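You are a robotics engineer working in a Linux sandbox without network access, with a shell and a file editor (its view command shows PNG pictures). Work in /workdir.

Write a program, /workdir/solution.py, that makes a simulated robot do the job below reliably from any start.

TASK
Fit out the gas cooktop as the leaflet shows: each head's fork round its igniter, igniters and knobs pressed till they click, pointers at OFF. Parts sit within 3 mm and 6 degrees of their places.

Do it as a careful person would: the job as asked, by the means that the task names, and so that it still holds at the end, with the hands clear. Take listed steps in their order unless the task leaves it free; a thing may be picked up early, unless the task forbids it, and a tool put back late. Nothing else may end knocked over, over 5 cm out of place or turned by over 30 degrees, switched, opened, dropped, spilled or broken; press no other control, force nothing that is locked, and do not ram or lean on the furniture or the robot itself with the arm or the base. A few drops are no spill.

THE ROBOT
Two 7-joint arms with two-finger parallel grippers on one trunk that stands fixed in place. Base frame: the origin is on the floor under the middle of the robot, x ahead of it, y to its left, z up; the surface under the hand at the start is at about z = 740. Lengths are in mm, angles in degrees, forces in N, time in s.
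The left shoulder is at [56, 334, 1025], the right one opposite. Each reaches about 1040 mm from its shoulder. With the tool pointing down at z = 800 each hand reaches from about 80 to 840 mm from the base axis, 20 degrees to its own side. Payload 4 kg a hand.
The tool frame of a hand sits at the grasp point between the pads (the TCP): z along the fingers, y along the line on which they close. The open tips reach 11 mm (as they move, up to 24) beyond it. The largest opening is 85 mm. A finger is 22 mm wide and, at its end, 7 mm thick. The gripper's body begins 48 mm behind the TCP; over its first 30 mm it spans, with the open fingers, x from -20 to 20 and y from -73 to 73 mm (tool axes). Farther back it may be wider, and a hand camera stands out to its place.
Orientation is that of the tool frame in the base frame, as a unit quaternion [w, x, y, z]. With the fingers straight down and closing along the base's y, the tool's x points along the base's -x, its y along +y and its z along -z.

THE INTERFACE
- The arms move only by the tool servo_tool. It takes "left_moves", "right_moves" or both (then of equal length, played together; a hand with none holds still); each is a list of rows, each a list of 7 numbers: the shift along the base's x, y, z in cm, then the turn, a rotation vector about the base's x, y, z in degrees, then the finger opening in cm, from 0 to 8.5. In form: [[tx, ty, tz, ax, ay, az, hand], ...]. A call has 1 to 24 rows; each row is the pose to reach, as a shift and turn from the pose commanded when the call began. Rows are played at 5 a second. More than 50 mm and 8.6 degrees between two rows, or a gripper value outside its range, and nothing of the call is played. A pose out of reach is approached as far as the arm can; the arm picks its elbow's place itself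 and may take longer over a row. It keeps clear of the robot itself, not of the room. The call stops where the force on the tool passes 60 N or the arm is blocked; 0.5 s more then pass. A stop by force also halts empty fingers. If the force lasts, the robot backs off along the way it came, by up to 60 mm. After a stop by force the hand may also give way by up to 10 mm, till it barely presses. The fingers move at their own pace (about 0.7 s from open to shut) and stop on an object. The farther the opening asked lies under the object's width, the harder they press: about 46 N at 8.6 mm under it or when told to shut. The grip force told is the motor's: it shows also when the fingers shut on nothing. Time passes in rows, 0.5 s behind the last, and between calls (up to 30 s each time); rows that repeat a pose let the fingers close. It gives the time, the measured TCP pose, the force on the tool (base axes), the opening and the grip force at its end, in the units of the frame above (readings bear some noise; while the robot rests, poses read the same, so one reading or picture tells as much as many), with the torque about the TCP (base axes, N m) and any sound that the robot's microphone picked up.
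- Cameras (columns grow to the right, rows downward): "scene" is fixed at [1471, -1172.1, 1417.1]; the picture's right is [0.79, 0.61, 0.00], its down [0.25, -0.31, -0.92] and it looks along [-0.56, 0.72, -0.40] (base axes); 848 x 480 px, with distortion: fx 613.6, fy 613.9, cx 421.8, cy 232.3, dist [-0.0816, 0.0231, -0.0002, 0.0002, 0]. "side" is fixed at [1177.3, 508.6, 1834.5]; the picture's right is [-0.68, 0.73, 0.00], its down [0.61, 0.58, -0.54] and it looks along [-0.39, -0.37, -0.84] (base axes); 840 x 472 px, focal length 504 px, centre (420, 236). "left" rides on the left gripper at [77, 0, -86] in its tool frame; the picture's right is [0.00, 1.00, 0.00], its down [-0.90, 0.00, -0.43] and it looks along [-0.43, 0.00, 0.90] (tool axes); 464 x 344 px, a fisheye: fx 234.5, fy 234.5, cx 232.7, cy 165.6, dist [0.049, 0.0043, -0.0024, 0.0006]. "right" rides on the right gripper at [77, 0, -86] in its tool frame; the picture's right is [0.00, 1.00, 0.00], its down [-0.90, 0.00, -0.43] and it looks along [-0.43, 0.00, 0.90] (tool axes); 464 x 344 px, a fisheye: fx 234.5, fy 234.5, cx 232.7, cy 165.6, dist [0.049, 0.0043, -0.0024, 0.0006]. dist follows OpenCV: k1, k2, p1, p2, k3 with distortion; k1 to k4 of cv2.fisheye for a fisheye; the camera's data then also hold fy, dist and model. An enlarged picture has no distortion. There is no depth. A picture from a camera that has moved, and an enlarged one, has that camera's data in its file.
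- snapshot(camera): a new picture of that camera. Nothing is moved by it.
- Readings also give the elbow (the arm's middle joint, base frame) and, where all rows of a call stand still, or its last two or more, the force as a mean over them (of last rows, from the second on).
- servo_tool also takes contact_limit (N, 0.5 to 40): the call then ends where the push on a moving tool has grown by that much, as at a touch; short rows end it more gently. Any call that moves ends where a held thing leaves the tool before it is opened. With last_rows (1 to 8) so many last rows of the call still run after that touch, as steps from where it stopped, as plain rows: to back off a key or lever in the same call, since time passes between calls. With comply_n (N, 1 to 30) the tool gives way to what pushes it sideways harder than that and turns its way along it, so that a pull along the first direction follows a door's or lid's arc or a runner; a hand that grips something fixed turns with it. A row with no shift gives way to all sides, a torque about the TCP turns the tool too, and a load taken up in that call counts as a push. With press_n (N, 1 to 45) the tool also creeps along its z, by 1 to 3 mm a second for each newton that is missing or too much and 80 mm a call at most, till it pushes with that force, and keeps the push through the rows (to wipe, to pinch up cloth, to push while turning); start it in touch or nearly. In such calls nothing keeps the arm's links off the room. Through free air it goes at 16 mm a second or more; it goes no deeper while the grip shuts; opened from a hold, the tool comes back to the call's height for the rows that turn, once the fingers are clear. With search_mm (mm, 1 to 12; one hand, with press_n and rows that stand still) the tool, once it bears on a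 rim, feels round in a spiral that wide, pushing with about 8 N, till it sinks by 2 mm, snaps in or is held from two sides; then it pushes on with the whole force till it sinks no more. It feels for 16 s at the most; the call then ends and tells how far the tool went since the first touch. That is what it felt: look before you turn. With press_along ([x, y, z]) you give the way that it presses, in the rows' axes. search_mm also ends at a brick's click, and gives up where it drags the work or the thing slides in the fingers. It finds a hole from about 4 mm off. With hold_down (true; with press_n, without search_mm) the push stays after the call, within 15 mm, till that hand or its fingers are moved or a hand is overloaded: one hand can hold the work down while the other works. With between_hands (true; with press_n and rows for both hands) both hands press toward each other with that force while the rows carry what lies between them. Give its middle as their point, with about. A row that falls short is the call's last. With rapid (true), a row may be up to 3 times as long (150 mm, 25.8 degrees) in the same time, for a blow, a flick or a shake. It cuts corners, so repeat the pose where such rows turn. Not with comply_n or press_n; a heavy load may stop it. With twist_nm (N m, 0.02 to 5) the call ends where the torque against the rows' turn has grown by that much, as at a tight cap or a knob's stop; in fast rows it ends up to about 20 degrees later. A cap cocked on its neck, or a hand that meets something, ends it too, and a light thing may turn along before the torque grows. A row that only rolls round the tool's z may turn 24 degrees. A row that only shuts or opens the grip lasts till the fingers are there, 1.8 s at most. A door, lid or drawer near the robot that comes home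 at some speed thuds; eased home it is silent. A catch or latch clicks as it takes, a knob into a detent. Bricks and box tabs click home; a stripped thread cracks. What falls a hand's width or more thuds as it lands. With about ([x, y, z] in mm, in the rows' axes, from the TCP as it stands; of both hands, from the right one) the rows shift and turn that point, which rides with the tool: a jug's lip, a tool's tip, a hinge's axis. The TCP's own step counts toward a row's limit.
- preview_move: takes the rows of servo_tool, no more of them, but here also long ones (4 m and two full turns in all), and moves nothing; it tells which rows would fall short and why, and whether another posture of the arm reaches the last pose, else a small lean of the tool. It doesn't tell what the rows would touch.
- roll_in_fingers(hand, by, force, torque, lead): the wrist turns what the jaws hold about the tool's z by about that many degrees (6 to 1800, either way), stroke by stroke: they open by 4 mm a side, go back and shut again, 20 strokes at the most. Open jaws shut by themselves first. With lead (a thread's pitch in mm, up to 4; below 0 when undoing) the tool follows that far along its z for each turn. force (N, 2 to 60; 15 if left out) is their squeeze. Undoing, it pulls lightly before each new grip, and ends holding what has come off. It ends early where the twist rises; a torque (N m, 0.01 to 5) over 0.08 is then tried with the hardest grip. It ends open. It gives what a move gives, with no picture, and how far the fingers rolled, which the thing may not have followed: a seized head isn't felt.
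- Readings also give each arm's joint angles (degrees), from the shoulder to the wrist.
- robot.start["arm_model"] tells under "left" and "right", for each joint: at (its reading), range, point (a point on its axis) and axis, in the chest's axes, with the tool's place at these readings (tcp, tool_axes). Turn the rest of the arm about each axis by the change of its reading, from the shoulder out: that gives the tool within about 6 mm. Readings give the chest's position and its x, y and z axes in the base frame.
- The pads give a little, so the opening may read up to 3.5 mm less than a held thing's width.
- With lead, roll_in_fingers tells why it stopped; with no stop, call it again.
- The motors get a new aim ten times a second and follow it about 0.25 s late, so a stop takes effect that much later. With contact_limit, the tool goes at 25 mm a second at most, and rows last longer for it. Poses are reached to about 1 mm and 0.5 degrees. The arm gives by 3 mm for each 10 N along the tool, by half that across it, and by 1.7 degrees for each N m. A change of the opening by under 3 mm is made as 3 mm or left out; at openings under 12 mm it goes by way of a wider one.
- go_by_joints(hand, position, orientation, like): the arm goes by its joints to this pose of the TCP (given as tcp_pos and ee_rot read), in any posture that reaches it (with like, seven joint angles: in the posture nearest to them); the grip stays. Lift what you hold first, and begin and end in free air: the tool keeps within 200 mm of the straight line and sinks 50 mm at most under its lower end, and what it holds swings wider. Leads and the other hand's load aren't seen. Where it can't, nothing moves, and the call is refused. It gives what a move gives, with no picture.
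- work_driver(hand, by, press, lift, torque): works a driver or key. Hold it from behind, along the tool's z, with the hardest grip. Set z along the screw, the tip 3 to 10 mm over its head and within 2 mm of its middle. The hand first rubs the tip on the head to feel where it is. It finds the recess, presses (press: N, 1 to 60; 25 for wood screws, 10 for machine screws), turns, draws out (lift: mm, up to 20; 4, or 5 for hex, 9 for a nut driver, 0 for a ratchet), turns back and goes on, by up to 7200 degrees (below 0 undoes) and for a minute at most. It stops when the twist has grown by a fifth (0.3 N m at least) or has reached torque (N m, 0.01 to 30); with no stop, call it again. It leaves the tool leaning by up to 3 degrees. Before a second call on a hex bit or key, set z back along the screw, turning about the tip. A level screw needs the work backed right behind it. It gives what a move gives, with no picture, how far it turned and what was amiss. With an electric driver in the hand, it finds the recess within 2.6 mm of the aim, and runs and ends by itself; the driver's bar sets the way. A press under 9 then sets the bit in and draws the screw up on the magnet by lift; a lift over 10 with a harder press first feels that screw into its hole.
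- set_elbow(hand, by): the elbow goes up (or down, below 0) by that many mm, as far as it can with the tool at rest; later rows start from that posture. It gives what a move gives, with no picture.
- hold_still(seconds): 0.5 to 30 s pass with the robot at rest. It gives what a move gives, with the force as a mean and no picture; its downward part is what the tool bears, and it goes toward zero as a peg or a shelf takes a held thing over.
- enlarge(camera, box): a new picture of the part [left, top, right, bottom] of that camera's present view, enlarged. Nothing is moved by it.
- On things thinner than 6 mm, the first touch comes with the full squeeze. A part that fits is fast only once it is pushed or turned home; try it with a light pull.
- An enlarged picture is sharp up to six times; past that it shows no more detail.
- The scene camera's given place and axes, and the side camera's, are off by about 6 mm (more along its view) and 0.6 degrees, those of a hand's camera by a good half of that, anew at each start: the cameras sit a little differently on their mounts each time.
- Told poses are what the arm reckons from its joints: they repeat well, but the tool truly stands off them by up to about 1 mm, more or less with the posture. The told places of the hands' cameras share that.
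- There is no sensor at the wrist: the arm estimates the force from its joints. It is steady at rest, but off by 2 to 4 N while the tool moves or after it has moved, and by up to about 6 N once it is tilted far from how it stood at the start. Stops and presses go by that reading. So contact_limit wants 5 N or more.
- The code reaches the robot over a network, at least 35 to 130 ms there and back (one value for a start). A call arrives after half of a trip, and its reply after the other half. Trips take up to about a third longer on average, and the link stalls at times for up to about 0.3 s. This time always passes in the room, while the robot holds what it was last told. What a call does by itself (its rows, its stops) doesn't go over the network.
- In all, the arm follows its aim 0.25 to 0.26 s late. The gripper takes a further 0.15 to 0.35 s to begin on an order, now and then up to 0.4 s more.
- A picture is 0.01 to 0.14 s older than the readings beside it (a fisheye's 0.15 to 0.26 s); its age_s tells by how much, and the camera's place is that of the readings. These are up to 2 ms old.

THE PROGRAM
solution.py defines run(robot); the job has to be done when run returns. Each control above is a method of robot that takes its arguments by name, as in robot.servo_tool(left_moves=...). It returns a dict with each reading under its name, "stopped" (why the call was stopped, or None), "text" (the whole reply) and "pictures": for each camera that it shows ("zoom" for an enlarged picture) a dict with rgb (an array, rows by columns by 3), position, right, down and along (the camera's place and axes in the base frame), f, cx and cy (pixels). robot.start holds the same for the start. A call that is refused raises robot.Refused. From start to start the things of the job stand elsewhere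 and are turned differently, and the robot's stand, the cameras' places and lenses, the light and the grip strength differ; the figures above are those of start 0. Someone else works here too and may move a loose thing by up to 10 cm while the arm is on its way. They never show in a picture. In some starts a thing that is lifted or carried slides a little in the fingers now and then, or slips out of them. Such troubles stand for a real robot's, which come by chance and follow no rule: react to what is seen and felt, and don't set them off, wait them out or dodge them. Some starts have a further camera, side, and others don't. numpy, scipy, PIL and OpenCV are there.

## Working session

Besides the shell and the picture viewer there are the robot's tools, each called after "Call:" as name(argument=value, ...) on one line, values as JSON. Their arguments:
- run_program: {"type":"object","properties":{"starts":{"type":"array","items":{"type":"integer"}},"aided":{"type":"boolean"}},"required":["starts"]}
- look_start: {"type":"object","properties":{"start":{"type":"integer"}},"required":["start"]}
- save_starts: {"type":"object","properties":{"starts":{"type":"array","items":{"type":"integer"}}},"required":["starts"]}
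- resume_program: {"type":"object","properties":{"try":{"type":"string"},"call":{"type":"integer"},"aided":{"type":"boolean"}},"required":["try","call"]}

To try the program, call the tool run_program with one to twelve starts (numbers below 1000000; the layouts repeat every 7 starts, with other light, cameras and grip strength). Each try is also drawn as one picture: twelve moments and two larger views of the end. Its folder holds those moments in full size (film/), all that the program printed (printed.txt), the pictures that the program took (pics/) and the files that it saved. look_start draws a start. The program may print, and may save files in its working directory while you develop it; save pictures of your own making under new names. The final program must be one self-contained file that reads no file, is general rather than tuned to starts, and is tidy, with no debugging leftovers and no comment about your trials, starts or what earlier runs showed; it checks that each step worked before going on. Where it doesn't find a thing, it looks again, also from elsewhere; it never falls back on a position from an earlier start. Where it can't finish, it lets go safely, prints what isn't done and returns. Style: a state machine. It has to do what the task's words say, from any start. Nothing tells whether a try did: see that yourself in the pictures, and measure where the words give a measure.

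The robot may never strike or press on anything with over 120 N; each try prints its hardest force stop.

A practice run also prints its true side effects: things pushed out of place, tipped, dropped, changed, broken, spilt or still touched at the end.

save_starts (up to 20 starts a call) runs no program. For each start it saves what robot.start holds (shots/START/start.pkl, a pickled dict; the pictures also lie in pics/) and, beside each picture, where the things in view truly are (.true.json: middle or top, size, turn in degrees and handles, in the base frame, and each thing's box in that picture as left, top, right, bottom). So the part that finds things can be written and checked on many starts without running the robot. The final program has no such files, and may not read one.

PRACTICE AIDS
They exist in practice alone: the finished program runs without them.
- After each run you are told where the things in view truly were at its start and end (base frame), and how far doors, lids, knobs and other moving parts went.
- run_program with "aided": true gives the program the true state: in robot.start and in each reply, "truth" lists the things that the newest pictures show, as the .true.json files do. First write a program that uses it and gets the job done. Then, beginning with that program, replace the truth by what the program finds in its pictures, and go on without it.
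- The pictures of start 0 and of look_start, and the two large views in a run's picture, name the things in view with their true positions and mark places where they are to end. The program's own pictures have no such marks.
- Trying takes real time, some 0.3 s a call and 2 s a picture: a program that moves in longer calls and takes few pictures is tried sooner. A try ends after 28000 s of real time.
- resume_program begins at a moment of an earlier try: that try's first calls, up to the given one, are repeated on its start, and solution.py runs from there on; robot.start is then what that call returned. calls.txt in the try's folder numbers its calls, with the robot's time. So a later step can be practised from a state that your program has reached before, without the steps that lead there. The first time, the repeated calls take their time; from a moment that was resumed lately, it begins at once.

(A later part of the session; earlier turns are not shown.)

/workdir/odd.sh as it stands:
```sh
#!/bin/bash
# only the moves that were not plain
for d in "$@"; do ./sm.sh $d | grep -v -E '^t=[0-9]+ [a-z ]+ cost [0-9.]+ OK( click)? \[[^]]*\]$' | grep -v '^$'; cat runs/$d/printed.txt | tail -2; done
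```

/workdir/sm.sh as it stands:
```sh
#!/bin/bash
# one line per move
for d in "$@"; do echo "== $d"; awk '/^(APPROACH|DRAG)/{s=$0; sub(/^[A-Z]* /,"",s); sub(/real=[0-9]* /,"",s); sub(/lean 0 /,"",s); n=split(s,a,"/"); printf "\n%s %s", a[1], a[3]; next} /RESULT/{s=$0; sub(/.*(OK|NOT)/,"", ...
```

```bash
cd /workdir && ls runs | tail -5 && ./odd.sh $(ls runs | grep ^027) 2>/dev/null | grep -v -e "PUSH OK click" -e ^REPORT -e "^The cooktop" | head -80; cat build.sh
```

```text
027_start207
027_start208
027_start209
027_start210
027_start211
== 027_start200
t=450 relay left cost 8.2 FORGET(knob) insp+
t=487 relay left lean 1 cost 7.0 OK [-0.9 -0.3 0.9 0.5 0. ]
== 027_start201
t=214 medium head right cost 1.9 SLIP PUT_BACK FORGET(medium) insp+
t=270 medium head right cost 1.6 PUT_BACK FORGET(medium) insp+
t=353 medium head right lean 1 cost 1.2 OK [ 0.7 0.2 -0.2 2.2 0. ]
t=879 wok ring left cost 0.2 SLIP heldF PUT_BACK FORGET(wok) insp+
t=946 wok ring left lean 1 cost 0.2 probe NOT [ 0.3 -2.1 2.5 2. 4.5]
t=1006 wok ring right lean 4 cost 0.0 OK [ 0.3 0.8 -0.8 0.4 0. ]
== 027_start202
== 027_start203
t=286 flame ring left cost 2.0 PUT_BACK FORGET(flame) insp+
== 027_start204
== 027_start205
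t=376 small cap left cost 2.7 SLIP heldF PUT_BACK FORGET(small) insp+
== 027_start206
== 027_start207
t=365 small cap left cost 2.6 SLIP heldF PUT_BACK FORGET(small) insp+
t=433 drag [ 0. 14. 0.] left lean 1 cost 0.0 FORGET(small) insp+
t=492 small cap left lean 1 cost 2.1 OK [ 0. -0.5 -0.2 -0. 0. ]
t=645 relay left cost 8.1 SLIP heldF PUT_BACK FORGET(knob) insp+
t=708 relay left lean 1 cost 8.0 SLIP heldF PUT_BACK FORGET(knob) insp+
t=779 relay left lean 1 cost 7.8 OK [-0.3 0. 0.1 0.1 0. ]
t=873 large grate right cost 0.1 heldF PUT_BACK FORGET(grate) insp+
t=1074 wok ring left cost 0.3 probe NOT [ 2.5 1.6 -1.1 -0.2 0. ]
== 027_start208
t=182 medium head right cost 0.9 PUT_BACK FORGET(medium) insp+
t=237 medium head right lean 1 cost 3.3 OK [ 0. -0.2 0.2 0.2 0. ]
t=691 medium knob right cost 1.9 SLIP PUT_BACK FORGET(knob) insp+
t=760 medium knob right lean 4 cost 4.5 OK click [ 0. 0. 0. -0. 0.]
t=912 wok ring left cost 0.2 SLIP heldF PUT_BACK FORGET(wok) insp+
== 027_start209
t=250 small head right cost 4.9 SLIP PUT_BACK FORGET(small) insp+
t=311 relay right lean 1 cost 8.4 NOT [-0.2 -0.6 -1. 5.1 0. ]
t=593 medium knob right cost 1.4 NOT [-1.8 0.6 1.9 0.3 4.5]
t=783 large grate right cost 0.1 FORGET(grate) insp+
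== 027_start210
== 027_start211
t=585 medium grate right cost 0.6 SLIP PUT_BACK FORGET(grate) insp+
t=736 wok ring left cost 0.1 probe NOT [ 1.9 -5.1 3.6 1.6 4.4]
t=791 wok ring right lean 4 cost 0.0 OK [ 0.1 0.1 -1.2 0.2 0. ]
#!/bin/bash
cd /workdir; cat src/[1-9]*.py > solution.py; if [ "$1" != final ]; then cat hook.py >> solution.py; fi; python3 -m py_compile solution.py && wc -l solution.py
```

```bash
cd /workdir && ./build.sh final && sed -n 1,520p solution.py
```

```text
1942 solution.py
"""Fits out a gas cooktop in the leaflet's order: igniters, heads, flame ring, caps, knobs, grates, wok ring.

The hand cameras find each thing by fitting the edges of its shape to their pictures. The state machine (Job) moves
one part at a time: approach, grasp, carry, align, seat, release, check. A part that is not where it should be is
searched for, stood up if it has fallen (from hand to hand if it lies upside down), and taken again.
"""
import functools
import heapq
import itertools

import cv2
import numpy as np
from scipy import fft
from scipy.optimize import linear_sum_assignment
from scipy.spatial.transform import Rotation


# ---------------------------------------------------------------- frames (mm, degrees)

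def frame(position=(0, 0, 0), turn=(0, 0, 0)):
    """4x4 pose from a position and a rotation vector."""
    pose = np.eye(4)
    pose[:3, :3] = Rotation.from_rotvec(np.array(turn, float), degrees=True).as_matrix()
    pose[:3, 3] = position
    return pose


def level(x, y, z, yaw=0.0):
    return frame((x, y, z), (0, 0, yaw))


def inverse(pose):
    return np.linalg.inv(pose)


def apply(pose, points):
    """Points moved by a pose, or by each of a stack of poses."""
    turned = np.asarray(points, float) @ np.swapaxes(pose[..., :3, :3], -1, -2)
    return turned + (pose[:3, 3] if pose.ndim == 2 else pose[:, None, :3, 3])


def shifted(pose, shift):
    return frame(shift) @ pose


def raised(pose, height):
    return shifted(pose, (0, 0, height))


def backed(tool, distance):
    return tool @ frame((0, 0, -distance))


def turn_between(start, end):
    return Rotation.from_matrix(end[:3, :3] @ start[:3, :3].T).as_rotvec(degrees=True)


def blend(start, end, part):
    pose = frame(turn=turn_between(start, end) * part) @ start
    pose[:3, 3] = start[:3, 3] + (end[:3, 3] - start[:3, 3]) * part
    return pose


def yaw_of(pose):
    return np.degrees(np.arctan2(pose[1, 0] - pose[0, 1], pose[0, 0] + pose[1, 1]))


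def lean_of(pose):
    return np.degrees(np.arccos(np.clip(pose[2, 2], -1, 1)))


def wrap(angle, period=360.0):
    return (angle + period / 2) % period - period / 2


def upright(pose):
    return level(*pose[:3, 3], yaw_of(pose))


def apart(a, b):
    """Horizontal distance between two poses."""
    return np.linalg.norm(a[:2, 3] - b[:2, 3])


def alike(a, b, distance, angle):
    return np.linalg.norm((a - b)[:3, 3]) < distance and np.linalg.norm(turn_between(a, b)) < angle


def tool_pose(position, heading, tilt):
    """Fingers down with the camera toward `heading`, the tips leaning that way by `tilt`."""
    return level(*position, heading) @ frame(turn=(0, -tilt, 0)) @ frame(turn=(180, 0, 0))


def heading_of(tool):
    return np.degrees(np.arctan2(tool[..., 0, 1], -tool[..., 1, 1]))


def tilt_of(tool):
    return np.degrees(np.arctan2(tool[..., 2, 0], -tool[..., 2, 2]))


def eased(tools, part=1.0):
    """Tool poses with their tilt brought back into the usual range, or so much of the way."""
    change = (np.clip(tilt_of(tools), 0, 35) - tilt_of(tools)) * part
    tools = tools.copy()
    tools[..., :3, :3] @= Rotation.from_rotvec(np.multiply.outer(change, [0, 1, 0]), degrees=True).as_matrix()
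    return tools


def unit(v):
    return v / np.maximum(np.linalg.norm(v, axis=-1, keepdims=True), 1e-9)


# ---------------------------------------------------------------- shapes

class Shape:
    """A body in its own frame: solids that block the view and the hand, and the edges that show."""
    dark = False

    def __init__(self, name, **facts):
        self.name = name
        self.rings = np.zeros((0, 6))      # x, y, inner radius, outer radius, bottom, top
        self.boxes = np.zeros((0, 6))      # low corner, high corner
        self.edges = np.zeros((0, 10))     # point, direction, side it shows from, seen from all round
        self.flanks = []                   # round walls: radius and height at the lower and the upper end
        self.__dict__.update(facts)

    def marks(self):
        """More edges that may show on it, but are no good for finding it."""
        return Shape('marks')

    def ring(self, inner, outer, bottom, top, at=(0, 0)):
        self.rings = np.vstack([self.rings, [*at, inner, outer, bottom, top]])

    def box(self, a, b):
        self.boxes = np.vstack([self.boxes, [*np.minimum(a, b), *np.maximum(a, b)]])

    def add_edges(self, points, directions, facing, outline):
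        columns = [np.broadcast_to(c, (len(points), 3)) for c in (points, directions, facing)]
        self.edges = np.vstack([self.edges, np.hstack(columns + [np.full((len(points), 1), outline)])])

    def rim(self, radius, z, at=(0, 0), side=0, outline=False):
        """A level circle; side +1 or -1 if it shows only from outside or only from inside."""
        angles = np.linspace(0, 2 * np.pi, int(np.clip(radius * 2.5, 20, 72)), endpoint=False) + 0.07
        out = np.c_[np.cos(angles), np.sin(angles), 0 * angles]
        self.add_edges(out * radius + [*at, z], np.cross([0, 0, 1], out), out * side, outline)

    def line(self, a, b, step=3.0, facing=(0, 0, 0), outline=False):
        a, b = np.array(a, float), np.array(b, float)
        count = max(2, round(np.linalg.norm(b - a) / step))
        parts = (np.arange(count)[:, None] + 0.5) / count
        self.add_edges(a + (b - a) * parts, unit(b - a), np.array(facing, float), outline)

    def fourfold(self):
        """Repeat the boxes and edges in all four quarters."""
        boxes, edges = self.boxes, self.edges
        for yaw in (90, 180, 270):
            quarter = level(0, 0, 0, yaw)
            for box in boxes:
                self.box(*apply(quarter, box.reshape(2, 3)))
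            turned = apply(quarter, edges[:, :9].reshape(-1, 3)).reshape(-1, 9)
            self.edges = np.vstack([self.edges, np.c_[turned, edges[:, 9]]])

    def seen_from(self, eye):
        """The edges that show from a point; from the side or from below, also those of the flanks."""
        shown, distance = Shape(self.name, edges=self.edges), np.hypot(*eye[:2])
        for r0, z0, r1, z1 in self.flanks if eye[2] < distance else []:
            shown.rim(r0, z0)
            for side in (-1, 1) if distance > r0 else ():
                angle = np.arctan2(eye[1], eye[0]) + side * np.arccos(r0 / distance)
                out = np.array([np.cos(angle), np.sin(angle)])
                shown.line([*out * r0, z0 + 0.5], [*out * r1, z1 - 0.5], step=1)
        edges = shown.edges[((eye - shown.edges[:, :3]) * shown.edges[:, 6:9]).sum(1) >= 0]
        return edges[~self.hides(edges[:, :3], eye, -0.6)]

    def hides(self, points, eye, grow):
        """Which points lie behind the solids (grown by `grow`), as seen from `eye`."""
        rays = eye - points
        rays[np.abs(rays) < 1e-6] = 1e-6
        hidden = np.zeros(len(points), bool)
        if len(self.boxes):
            a = (self.boxes[:, None, :3] - grow - points) / rays
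            b = (self.boxes[:, None, 3:] + grow - points) / rays
            enter, leave = np.minimum(a, b).max(2), np.maximum(a, b).min(2)
            hidden |= (np.maximum(enter, 0) < np.minimum(leave, 1)).any(0)
        if len(self.rings):
            x, y, inner, outer, bottom, top = self.rings.T[:, :, None]
            a, b = (bottom - grow - points[:, 2]) / rays[:, 2], (top + grow - points[:, 2]) / rays[:, 2]
            enter, leave = np.maximum(np.minimum(a, b), 0), np.minimum(np.maximum(a, b), 1)
            x, y = points[:, 0] - x, points[:, 1] - y
            nearest = np.clip(-(x * rays[:, 0] + y * rays[:, 1]) / (rays[:, :2] ** 2).sum(1), enter, leave)
            radii = [np.hypot(x + t * rays[:, 0], y + t * rays[:, 1]) for t in (nearest, enter, leave)]
            solid = (radii[0] < outer + grow) & ((inner == 0) | (np.maximum(*radii[1:]) > inner - grow))
            hidden |= ((enter < leave) & solid).any(0)
        return hidden

    def gap(self, points):
        """How far points are beside the solids that reach up to them; negative inside or under one."""
        gap = np.full(len(points), np.inf)
        for box in self.boxes:
            beside = np.maximum(box[:2] - points[:, :2], points[:, :2] - box[3:5]).max(1)
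            gap = np.minimum(gap, np.where(points[:, 2] < box[5], beside, np.inf))
        for x, y, inner, outer, _, top in self.rings:
            radius = np.hypot(points[:, 0] - x, points[:, 1] - y)
            beside = np.maximum(radius - outer, inner - radius) if inner else radius - outer
            gap = np.minimum(gap, np.where(points[:, 2] < top, beside, np.inf))
        return gap

    def cloud(self, step):
        """Points over the solids; boxes larger than a finger's pad get them more thinly."""
        points = []
        for box in self.boxes:
            size = box[3:] - box[:3]
            counts = np.ceil(size / max(step, np.sort(size)[1] / 4)).astype(int)
            cells = np.array(list(np.ndindex(*counts + 1)))
            points.append(box[:3] + cells[((cells == 0) | (cells == counts)).any(1)] / counts * size)
        for x, y, _, radius, bottom, _ in self.rings:
            angles = np.arange(0, 2 * np.pi, step / max(radius, step))
            points.append(np.c_[x + radius * np.cos(angles), y + radius * np.sin(angles), bottom + 0 * angles])
        return np.vstack(points)

    def middle(self, pose):
        return apply(pose, (0, 0, self.height / 2))

    def bounds(self):
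        reach = self.rings[:, 3:4]
        low = np.vstack([self.boxes[:, :3], np.c_[self.rings[:, :2] - reach, self.rings[:, 4]]])
        high = np.vstack([self.boxes[:, 3:], np.c_[self.rings[:, :2] + reach, self.rings[:, 5]]])
        return low.min(0), high.max(0)


class Thing:
    """A shape at a pose in the base frame."""

    def __init__(self, shape, pose):
        self.shape, self.pose = shape, pose

    def hides(self, points, eye, grow):
        back = inverse(self.pose)
        return self.shape.hides(apply(back, points), apply(back, eye), grow)

    def gap(self, points):
        """Like Shape.gap, for points that are near; only in rough steps if the thing is tipped over."""
        gap = np.full(len(points), np.inf)
        low, high = self.shape.bounds
        corners = apply(self.pose, list(itertools.product(*zip(low, high))))
        (x0, y0, _), (x1, y1, top) = corners.min(0) - 20, corners.max(0) + [20, 20, 2]
        x, y, z = points.T
        near = (z < top) & (x > x0) & (x < x1) & (y > y0) & (y < y1)
        if lean_of(self.pose) < 20:
            gap[near] = self.shape.gap(apply(inverse(self.pose), points[near]))
            return gap
        for grow, value in ((9, 7), (5, 3), (1.3, 0)):
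            near[near] = self.hides(points[near], points[near] + [0, 0, 500], grow)
            gap[near] = value
        return gap


def clearance(clouds, things):
    """For each of a stack of point clouds, the least gap to any of the things."""
    points = clouds.reshape(-1, 3)
    gap = np.full(len(points), np.inf)
    for thing in things:
        np.minimum(gap, thing.gap(points), out=gap)
    return gap.reshape(clouds.shape[:2]).min(1)


# ---------------------------------------------------------------- the things of the job

# Parts have their origin in the middle of their underside; +y is the fork's or the pointer's side.
# symmetry: the turn after which a part is the same again (5 for round ones); size: its radius;
# top: radius and height of a spot on its upper face; width: what the jaws close on;
# low: how near to its underside the finger tips go; grips: (x, heading) of the places to take it by;
# turns: in how many steps round its axis these repeat; bands: heights at which to take it when it has fallen;
# leans: how it may lean when it is let go, and still come to stand; flat: it won't stay lying on its side.

PLATE = 46.0
BURNERS = {'large': (-105, 75, 31), 'medium': (105, 110, 26), 'small': (105, -90, 21)}   # x, y, radius
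PLAY = 9.0          # how much wider than a part the jaws open
SPINDLES = [(-171, -160), (-109, -160), (-47, -160)]


class Part(Shape):
    symmetry, grips, turns, bands, leans, flat = 5, [(0, 0)], 72, [], (0, 30, 55, 72), True

    def hull(self):
        """Points on which it may rest, whichever way up."""
        return np.vstack([self.cloud(4), self.edges[::2, :3]])


def cooktop_shape():
    """Origin in the middle of the plate's top; +y is its back, where the OFF marks lie."""
    s = Shape('cooktop')
    s.box((-220, -220, -4), (220, 220, 0))
    s.box(*BODY.bounds)
    for z in (0, -4):
        s.marks.line((220, -210, z), (220, 210, z), step=4)
    s.marks.fourfold()
    for x, y, r in BURNERS.values():
        s.ring(0, r + 3, 0, 8, (x, y))
        s.ring(0, 8, 8, 13.7, (x, y))
        s.rim(r + 29.9, 0, (x, y), outline=True)
        s.rim(r + 2, 8, (x, y))
        s.rim(6.5, 13.7, (x, y))
        s.rim(3.2, 13.7, (x, y))
        socket = (x, y + r + 12)
        s.ring(4.5, 7.5, 0, 8.5, socket)
        for radius, z in ((4.3, 8.2), (5.6, 9.5), (7.5, 8.7)):
            s.rim(radius, z, socket)
        for dx, dy in itertools.product((-85.5, 85.5), repeat=2):
            cup = (x + dx, y + dy)
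            s.ring(8, 10.5, 0, 4, cup)
            for radius, z, side in ((10.3, 0, 1), (10.4, 3.3, -1), (6.1, 0, -1), (6.2, 1.9, 1)):
                s.rim(radius, z, cup, side)
    for spindle in SPINDLES:
        s.ring(0, 3, 0, 17.5, spindle)
        s.rim(2, 18, spindle)
        s.rim(3, 17, spindle)
        s.rim(3, 0, spindle, side=1)
    return s


def igniter_shape():
    s = Part('igniter', top=(3, 28), size=6.1, height=33, width=12.4, low=10,
             bands=[12, 19, 23], leans=[0], flat=False)
    s.ring(0, 4, 0, 7)
    s.ring(0, 6.1, 7, 27)
    s.ring(0, 1.3, 27, 32.3)
    s.rim(4.7, 28.2)
    s.rim(6.2, 26.7, outline=True)
    s.rim(6.2, 7.3, side=1)
    s.rim(1.2, 32.3)
    s.flanks = [(3.9, 0.3, 4, 7), (6.1, 7.3, 6.1, 26.7), (1.2, 28.2, 1.2, 32.3)]
    return s


def head_shape(size):
    r = BURNERS[size][2]
    s = Part(size + ' head', size=r + 17, height=12, width=2 * r, low=1.5,
             symmetry=360, bands=[6, 10.5])
    s.ring(r - 6, r, 0, 12)
    s.ring(8.9, r - 6, 0, 5.2)
    s.rim(r - 0.5, 12, outline=True)
    s.rim(r - 5, 12, outline=True)
    s.rim(8.9, 5.2, outline=True)
    s.flanks = [(r - 0.4, 0, r, 12), (10.9, 0, 8.9, 2)]
    for side in (-1, 1):
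        s.box((side * 8.4, r - 4, 0), (side * 11.4, r + 17, 4.5))
        for out in (-side, side):
            top, bottom = side * 9.95 + out * 0.95, side * 9.95 + out * 1.35
            s.line((top, r + 1, 4.5), (top, r + 16, 4.5), step=1.5, facing=(out, 0, 2))
            s.line((bottom, r + 1, 0), (bottom, r + 16, 0), step=1.5, facing=(out, 0, -1))
    return s


def flame_ring_shape():
    s = Part('flame ring', size=31, height=14, width=62, low=5.5, bands=[10])
    s.ring(25, 31, 5, 14)
    s.ring(20, 23.5, 0, 7.5)
    s.rim(30.4, 14, outline=True)
    s.rim(26, 14, outline=True)
    s.rim(19.9, 7.5, outline=True)
    s.rim(23.4, 7.7)
    s.flanks = [(30.6, 6, 31, 14), (23.5, 0, 23.5, 5), (19.8, 0, 19.8, 2)]
    return s


def cap_shape(size):
    r = BURNERS[size][2] + 2
    s = Part(size + ' cap', dark=True, top=(r / 2, 13), size=r, height=13, width=2 * r, low=3, bands=[8])
    s.ring(0, r - 9, 0, 5)
    s.ring(0, r - 0.1, 5, 11.5)
    s.ring(0, r - 1.5, 11.5, 13)
    s.rim(r - 1.5, 13)
    s.rim(r - 0.1, 11.4, outline=True)
    s.rim(r - 0.1, 6.6, side=1)
    s.flanks = [(r - 0.1, 6.6, r - 0.1, 11.4), (r - 10.3, 0, r - 8.7, 2), (r - 8.6, 5, r - 8.7, 2)]
    return s


def knob_shape():
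    s = Part('knob', top=(10, 25), size=19, height=25, width=35.5, low=2.5, symmetry=360,
             grips=[(0, 22.5)], turns=8, bands=[9, 18], leans=(0, 25), flat=False)
    s.ring(0, 19, 0, 13.5)
    s.ring(0, 17.5, 13.5, 23.3)
    s.ring(0, 16, 23.3, 25)
    s.rim(16, 25, outline=True)
    for radius, z in ((17.5, 23.4), (17.5, 14), (19, 0)):
        s.rim(radius, z, side=1)
    for x in (-1.4, 1.4):
        s.line((x, 3.5, 25), (x, 15, 25), step=1)
    s.flanks = [(19, 0, 17.5, 14), (17.5, 14, 17.5, 23.4), (5, 0, 3.3, 2)]
    return s


def grate_shape():
    s = Part('grate', dark=True, top=(55, 52), size=128, height=52, width=8, low=39, symmetry=90,
             grips=[(37, 0), (37, 180)], turns=4)
    s.box((26, -4, 41.5), (84, 4, 52))
    s.box((77, -4, 28), (90, 4, 45))
    s.box((81, -90, 22.5), (90, 90, 28.5))
    s.box((81.5, 81.5, 0), (89.5, 89.5, 23))
    for side in (-1, 1):
        s.line((27, side * 4, 52), (81, side * 4, 52), step=4, outline=True)
        s.line((35, side * 4, 41.5), (72, side * 4, 41.5), step=4, facing=(0, side, 0))
        for sign in (-1, 1):
            x = 85.5 + sign * 4.6
            s.line((x, side * 8, 28.5), (x, side * 78, 28.5), step=6, facing=(-sign, 0, 0), outline=True)
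            s.line((x, side * 8, 22.7), (x, side * 78, 22.7), step=6, facing=(sign, 0, 0))
    s.line((26, -3, 52), (26, 3, 52), step=2)
    s.fourfold()
    return s


def wok_ring_shape():
    s = Part('wok ring', dark=True, top=(56, 24), size=58, height=24, width=8, low=8.5, symmetry=90,
             grips=[(54, 90), (54, -90)])
    inner = [(51.5, 6), (44, 27.5), (27.5, 44), (6, 51.5)]
    outer = [(57.7, 6.5), (49.3, 30.7), (30.7, 49.3), (6.5, 57.7)]
    for side, corners in ((-1, inner), (1, outer)):
        for a, b in zip(corners, corners[1:]):
            s.line((*a, 0), (*b, 0), facing=(side * (b[1] - a[1]), side * (a[0] - b[0]), 0))
        x, y = corners[0]
        s.line((x + side * 0.5, -4.5, 6.3), (x + side * 0.5, 4.5, 6.3), step=1.5, facing=(side, 0, 0))
        for end in (-y, y):
            s.line((x, end, 0.5), (x, end, 5.8), step=1.5, facing=(side, 0, 0))
    s.fourfold()
    s.ring(51, 58, 6.3, 21.3)
    s.ring(54, 58, 21.3, 24)
    s.rim(58, 24, outline=True)
    s.rim(51, 21.3, outline=True)
    s.flanks = [(58, 6.3, 58, 24)]
    return s


def rack_shape():
    s = Shape('rack', size=71, height=14, symmetry=180)
    for side in (-1, 1):
        s.box((-68, side * 4.5, 0), (68, side * 16, 14))
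        for near, far in ((4.5, 40.5), (49.5, 68)):
            s.box((side * near, -16, 0), (side * far, 16, 14))
        s.line((-67, side * 16, 14), (67, side * 16, 14), step=6, outline=True)
        s.line((side * 68, -15, 14), (side * 68, 15, 14), step=2, outline=True)
    for x in (-45, 0, 45):
        s.marks.rim(4.4, 14, (x, 0))
    return s


def leaflet_shape():
    """The sheet on its stand; origin in the middle of its lower edge, from which it leans toward +y."""
    s = Shape('leaflet')
    for z in range(0, 260, 26):
        s.box((-216, z * 0.577 - 8, z), (216, 200, z + 26))
    s.line((-210, -5, 0), (210, -5, 0), step=12, facing=(0, -0.5, -0.87))
    for side in (-1, 1):
        s.line((side * 210, -5, 0), (side * 210, 143.5, 257), step=6, facing=(side, 0, 0))
    return s


def posts_shape():
    """Room beside the shoulders, in the base frame, that the elbows keep out of: the bench has a post there."""
    s = Shape('posts')
    for side in (-1, 1):
        s.ring(0, 85, 0, 2000, (65, side * 545))
    return s


def tip_reach(opening):
    """How far the finger tips stand beyond the TCP."""
    return np.sqrt(57.5 ** 2 - (opening / 2 - 5.7) ** 2) - 33


def hand_shape(opening):
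    """The gripper in its tool frame; its edges are those of the pads' sides that face the camera."""
    s = Shape('hand')
    half, tip = opening / 2, tip_reach(opening)
    for side in (-1, 1):
        s.box((-11, side * half, tip - 37.5), (11, side * (half + 7), tip))
        s.box((-8, side * (half + 7), tip - 45), (8, side * (half + 13), tip - 9))
        s.box((-14, side * (half + 3), tip - 55), (14, side * (half + 26), tip - 43))
        s.box((-20, side * min(half, half / 2 + 6), -80), (20, side * (half + 32), tip - 48))
        for y in (1.46, 6.54):
            s.line((11, side * (half + y), tip - 33), (11, side * (half + y), tip - 5), step=2)
        for x, z in ((9.54, tip - 1.46), (11, tip - 37.5)):
            s.line((x, side * (half + 2), z), (x, side * (half + 5.5), z), step=0.7)
        s.line((-5, side * half, tip), (5, side * half, tip), step=1.5)
        s.line((-11, side * half, tip - 25), (-11, side * half, tip - 6), step=2)
    s.box((-30, -42, -150), (30, 42, -70))
    return s


def hand_cloud(width):
    """Points over the hand, its camera and the wrist: open round `width`, as deep as when shut on it."""
    s = hand_shape(width + PLAY)
    s.box((30, -35, -135), (102, 35, -72))
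    s.box((-48, -48, -270), (48, 48, -150))
    s.box((-68, -68, -360), (68, 68, -270))
    return s.cloud(4.0) + [0, 0, tip_reach(width) - tip_reach(width + PLAY)]


TABLE = Shape('table', boxes=np.array([[-2000.0, -2000, -100, 2000, 2000, 0]]))
BODY = Shape('cooktop body', boxes=np.array([[-200, -200, -PLATE, 200, 200, 0]]))
COOKTOP, RACK, LEAFLET, POSTS = cooktop_shape(), rack_shape(), leaflet_shape(), posts_shape()
IGNITER, FLAME_RING, KNOB = igniter_shape(), flame_ring_shape(), knob_shape()
GRATE, WOK_RING = grate_shape(), wok_ring_shape()
HEADS = {size: head_shape(size) for size in BURNERS}
CAPS = {size: cap_shape(size) for size in BURNERS}


def rivals(shape):
    """The parts that could be mistaken for this one."""
    kinds = [*HEADS.values(), FLAME_RING], CAPS.values()
    return [rival for kind in kinds if shape in kind for rival in kind if rival is not shape]


# ---------------------------------------------------------------- vision
```

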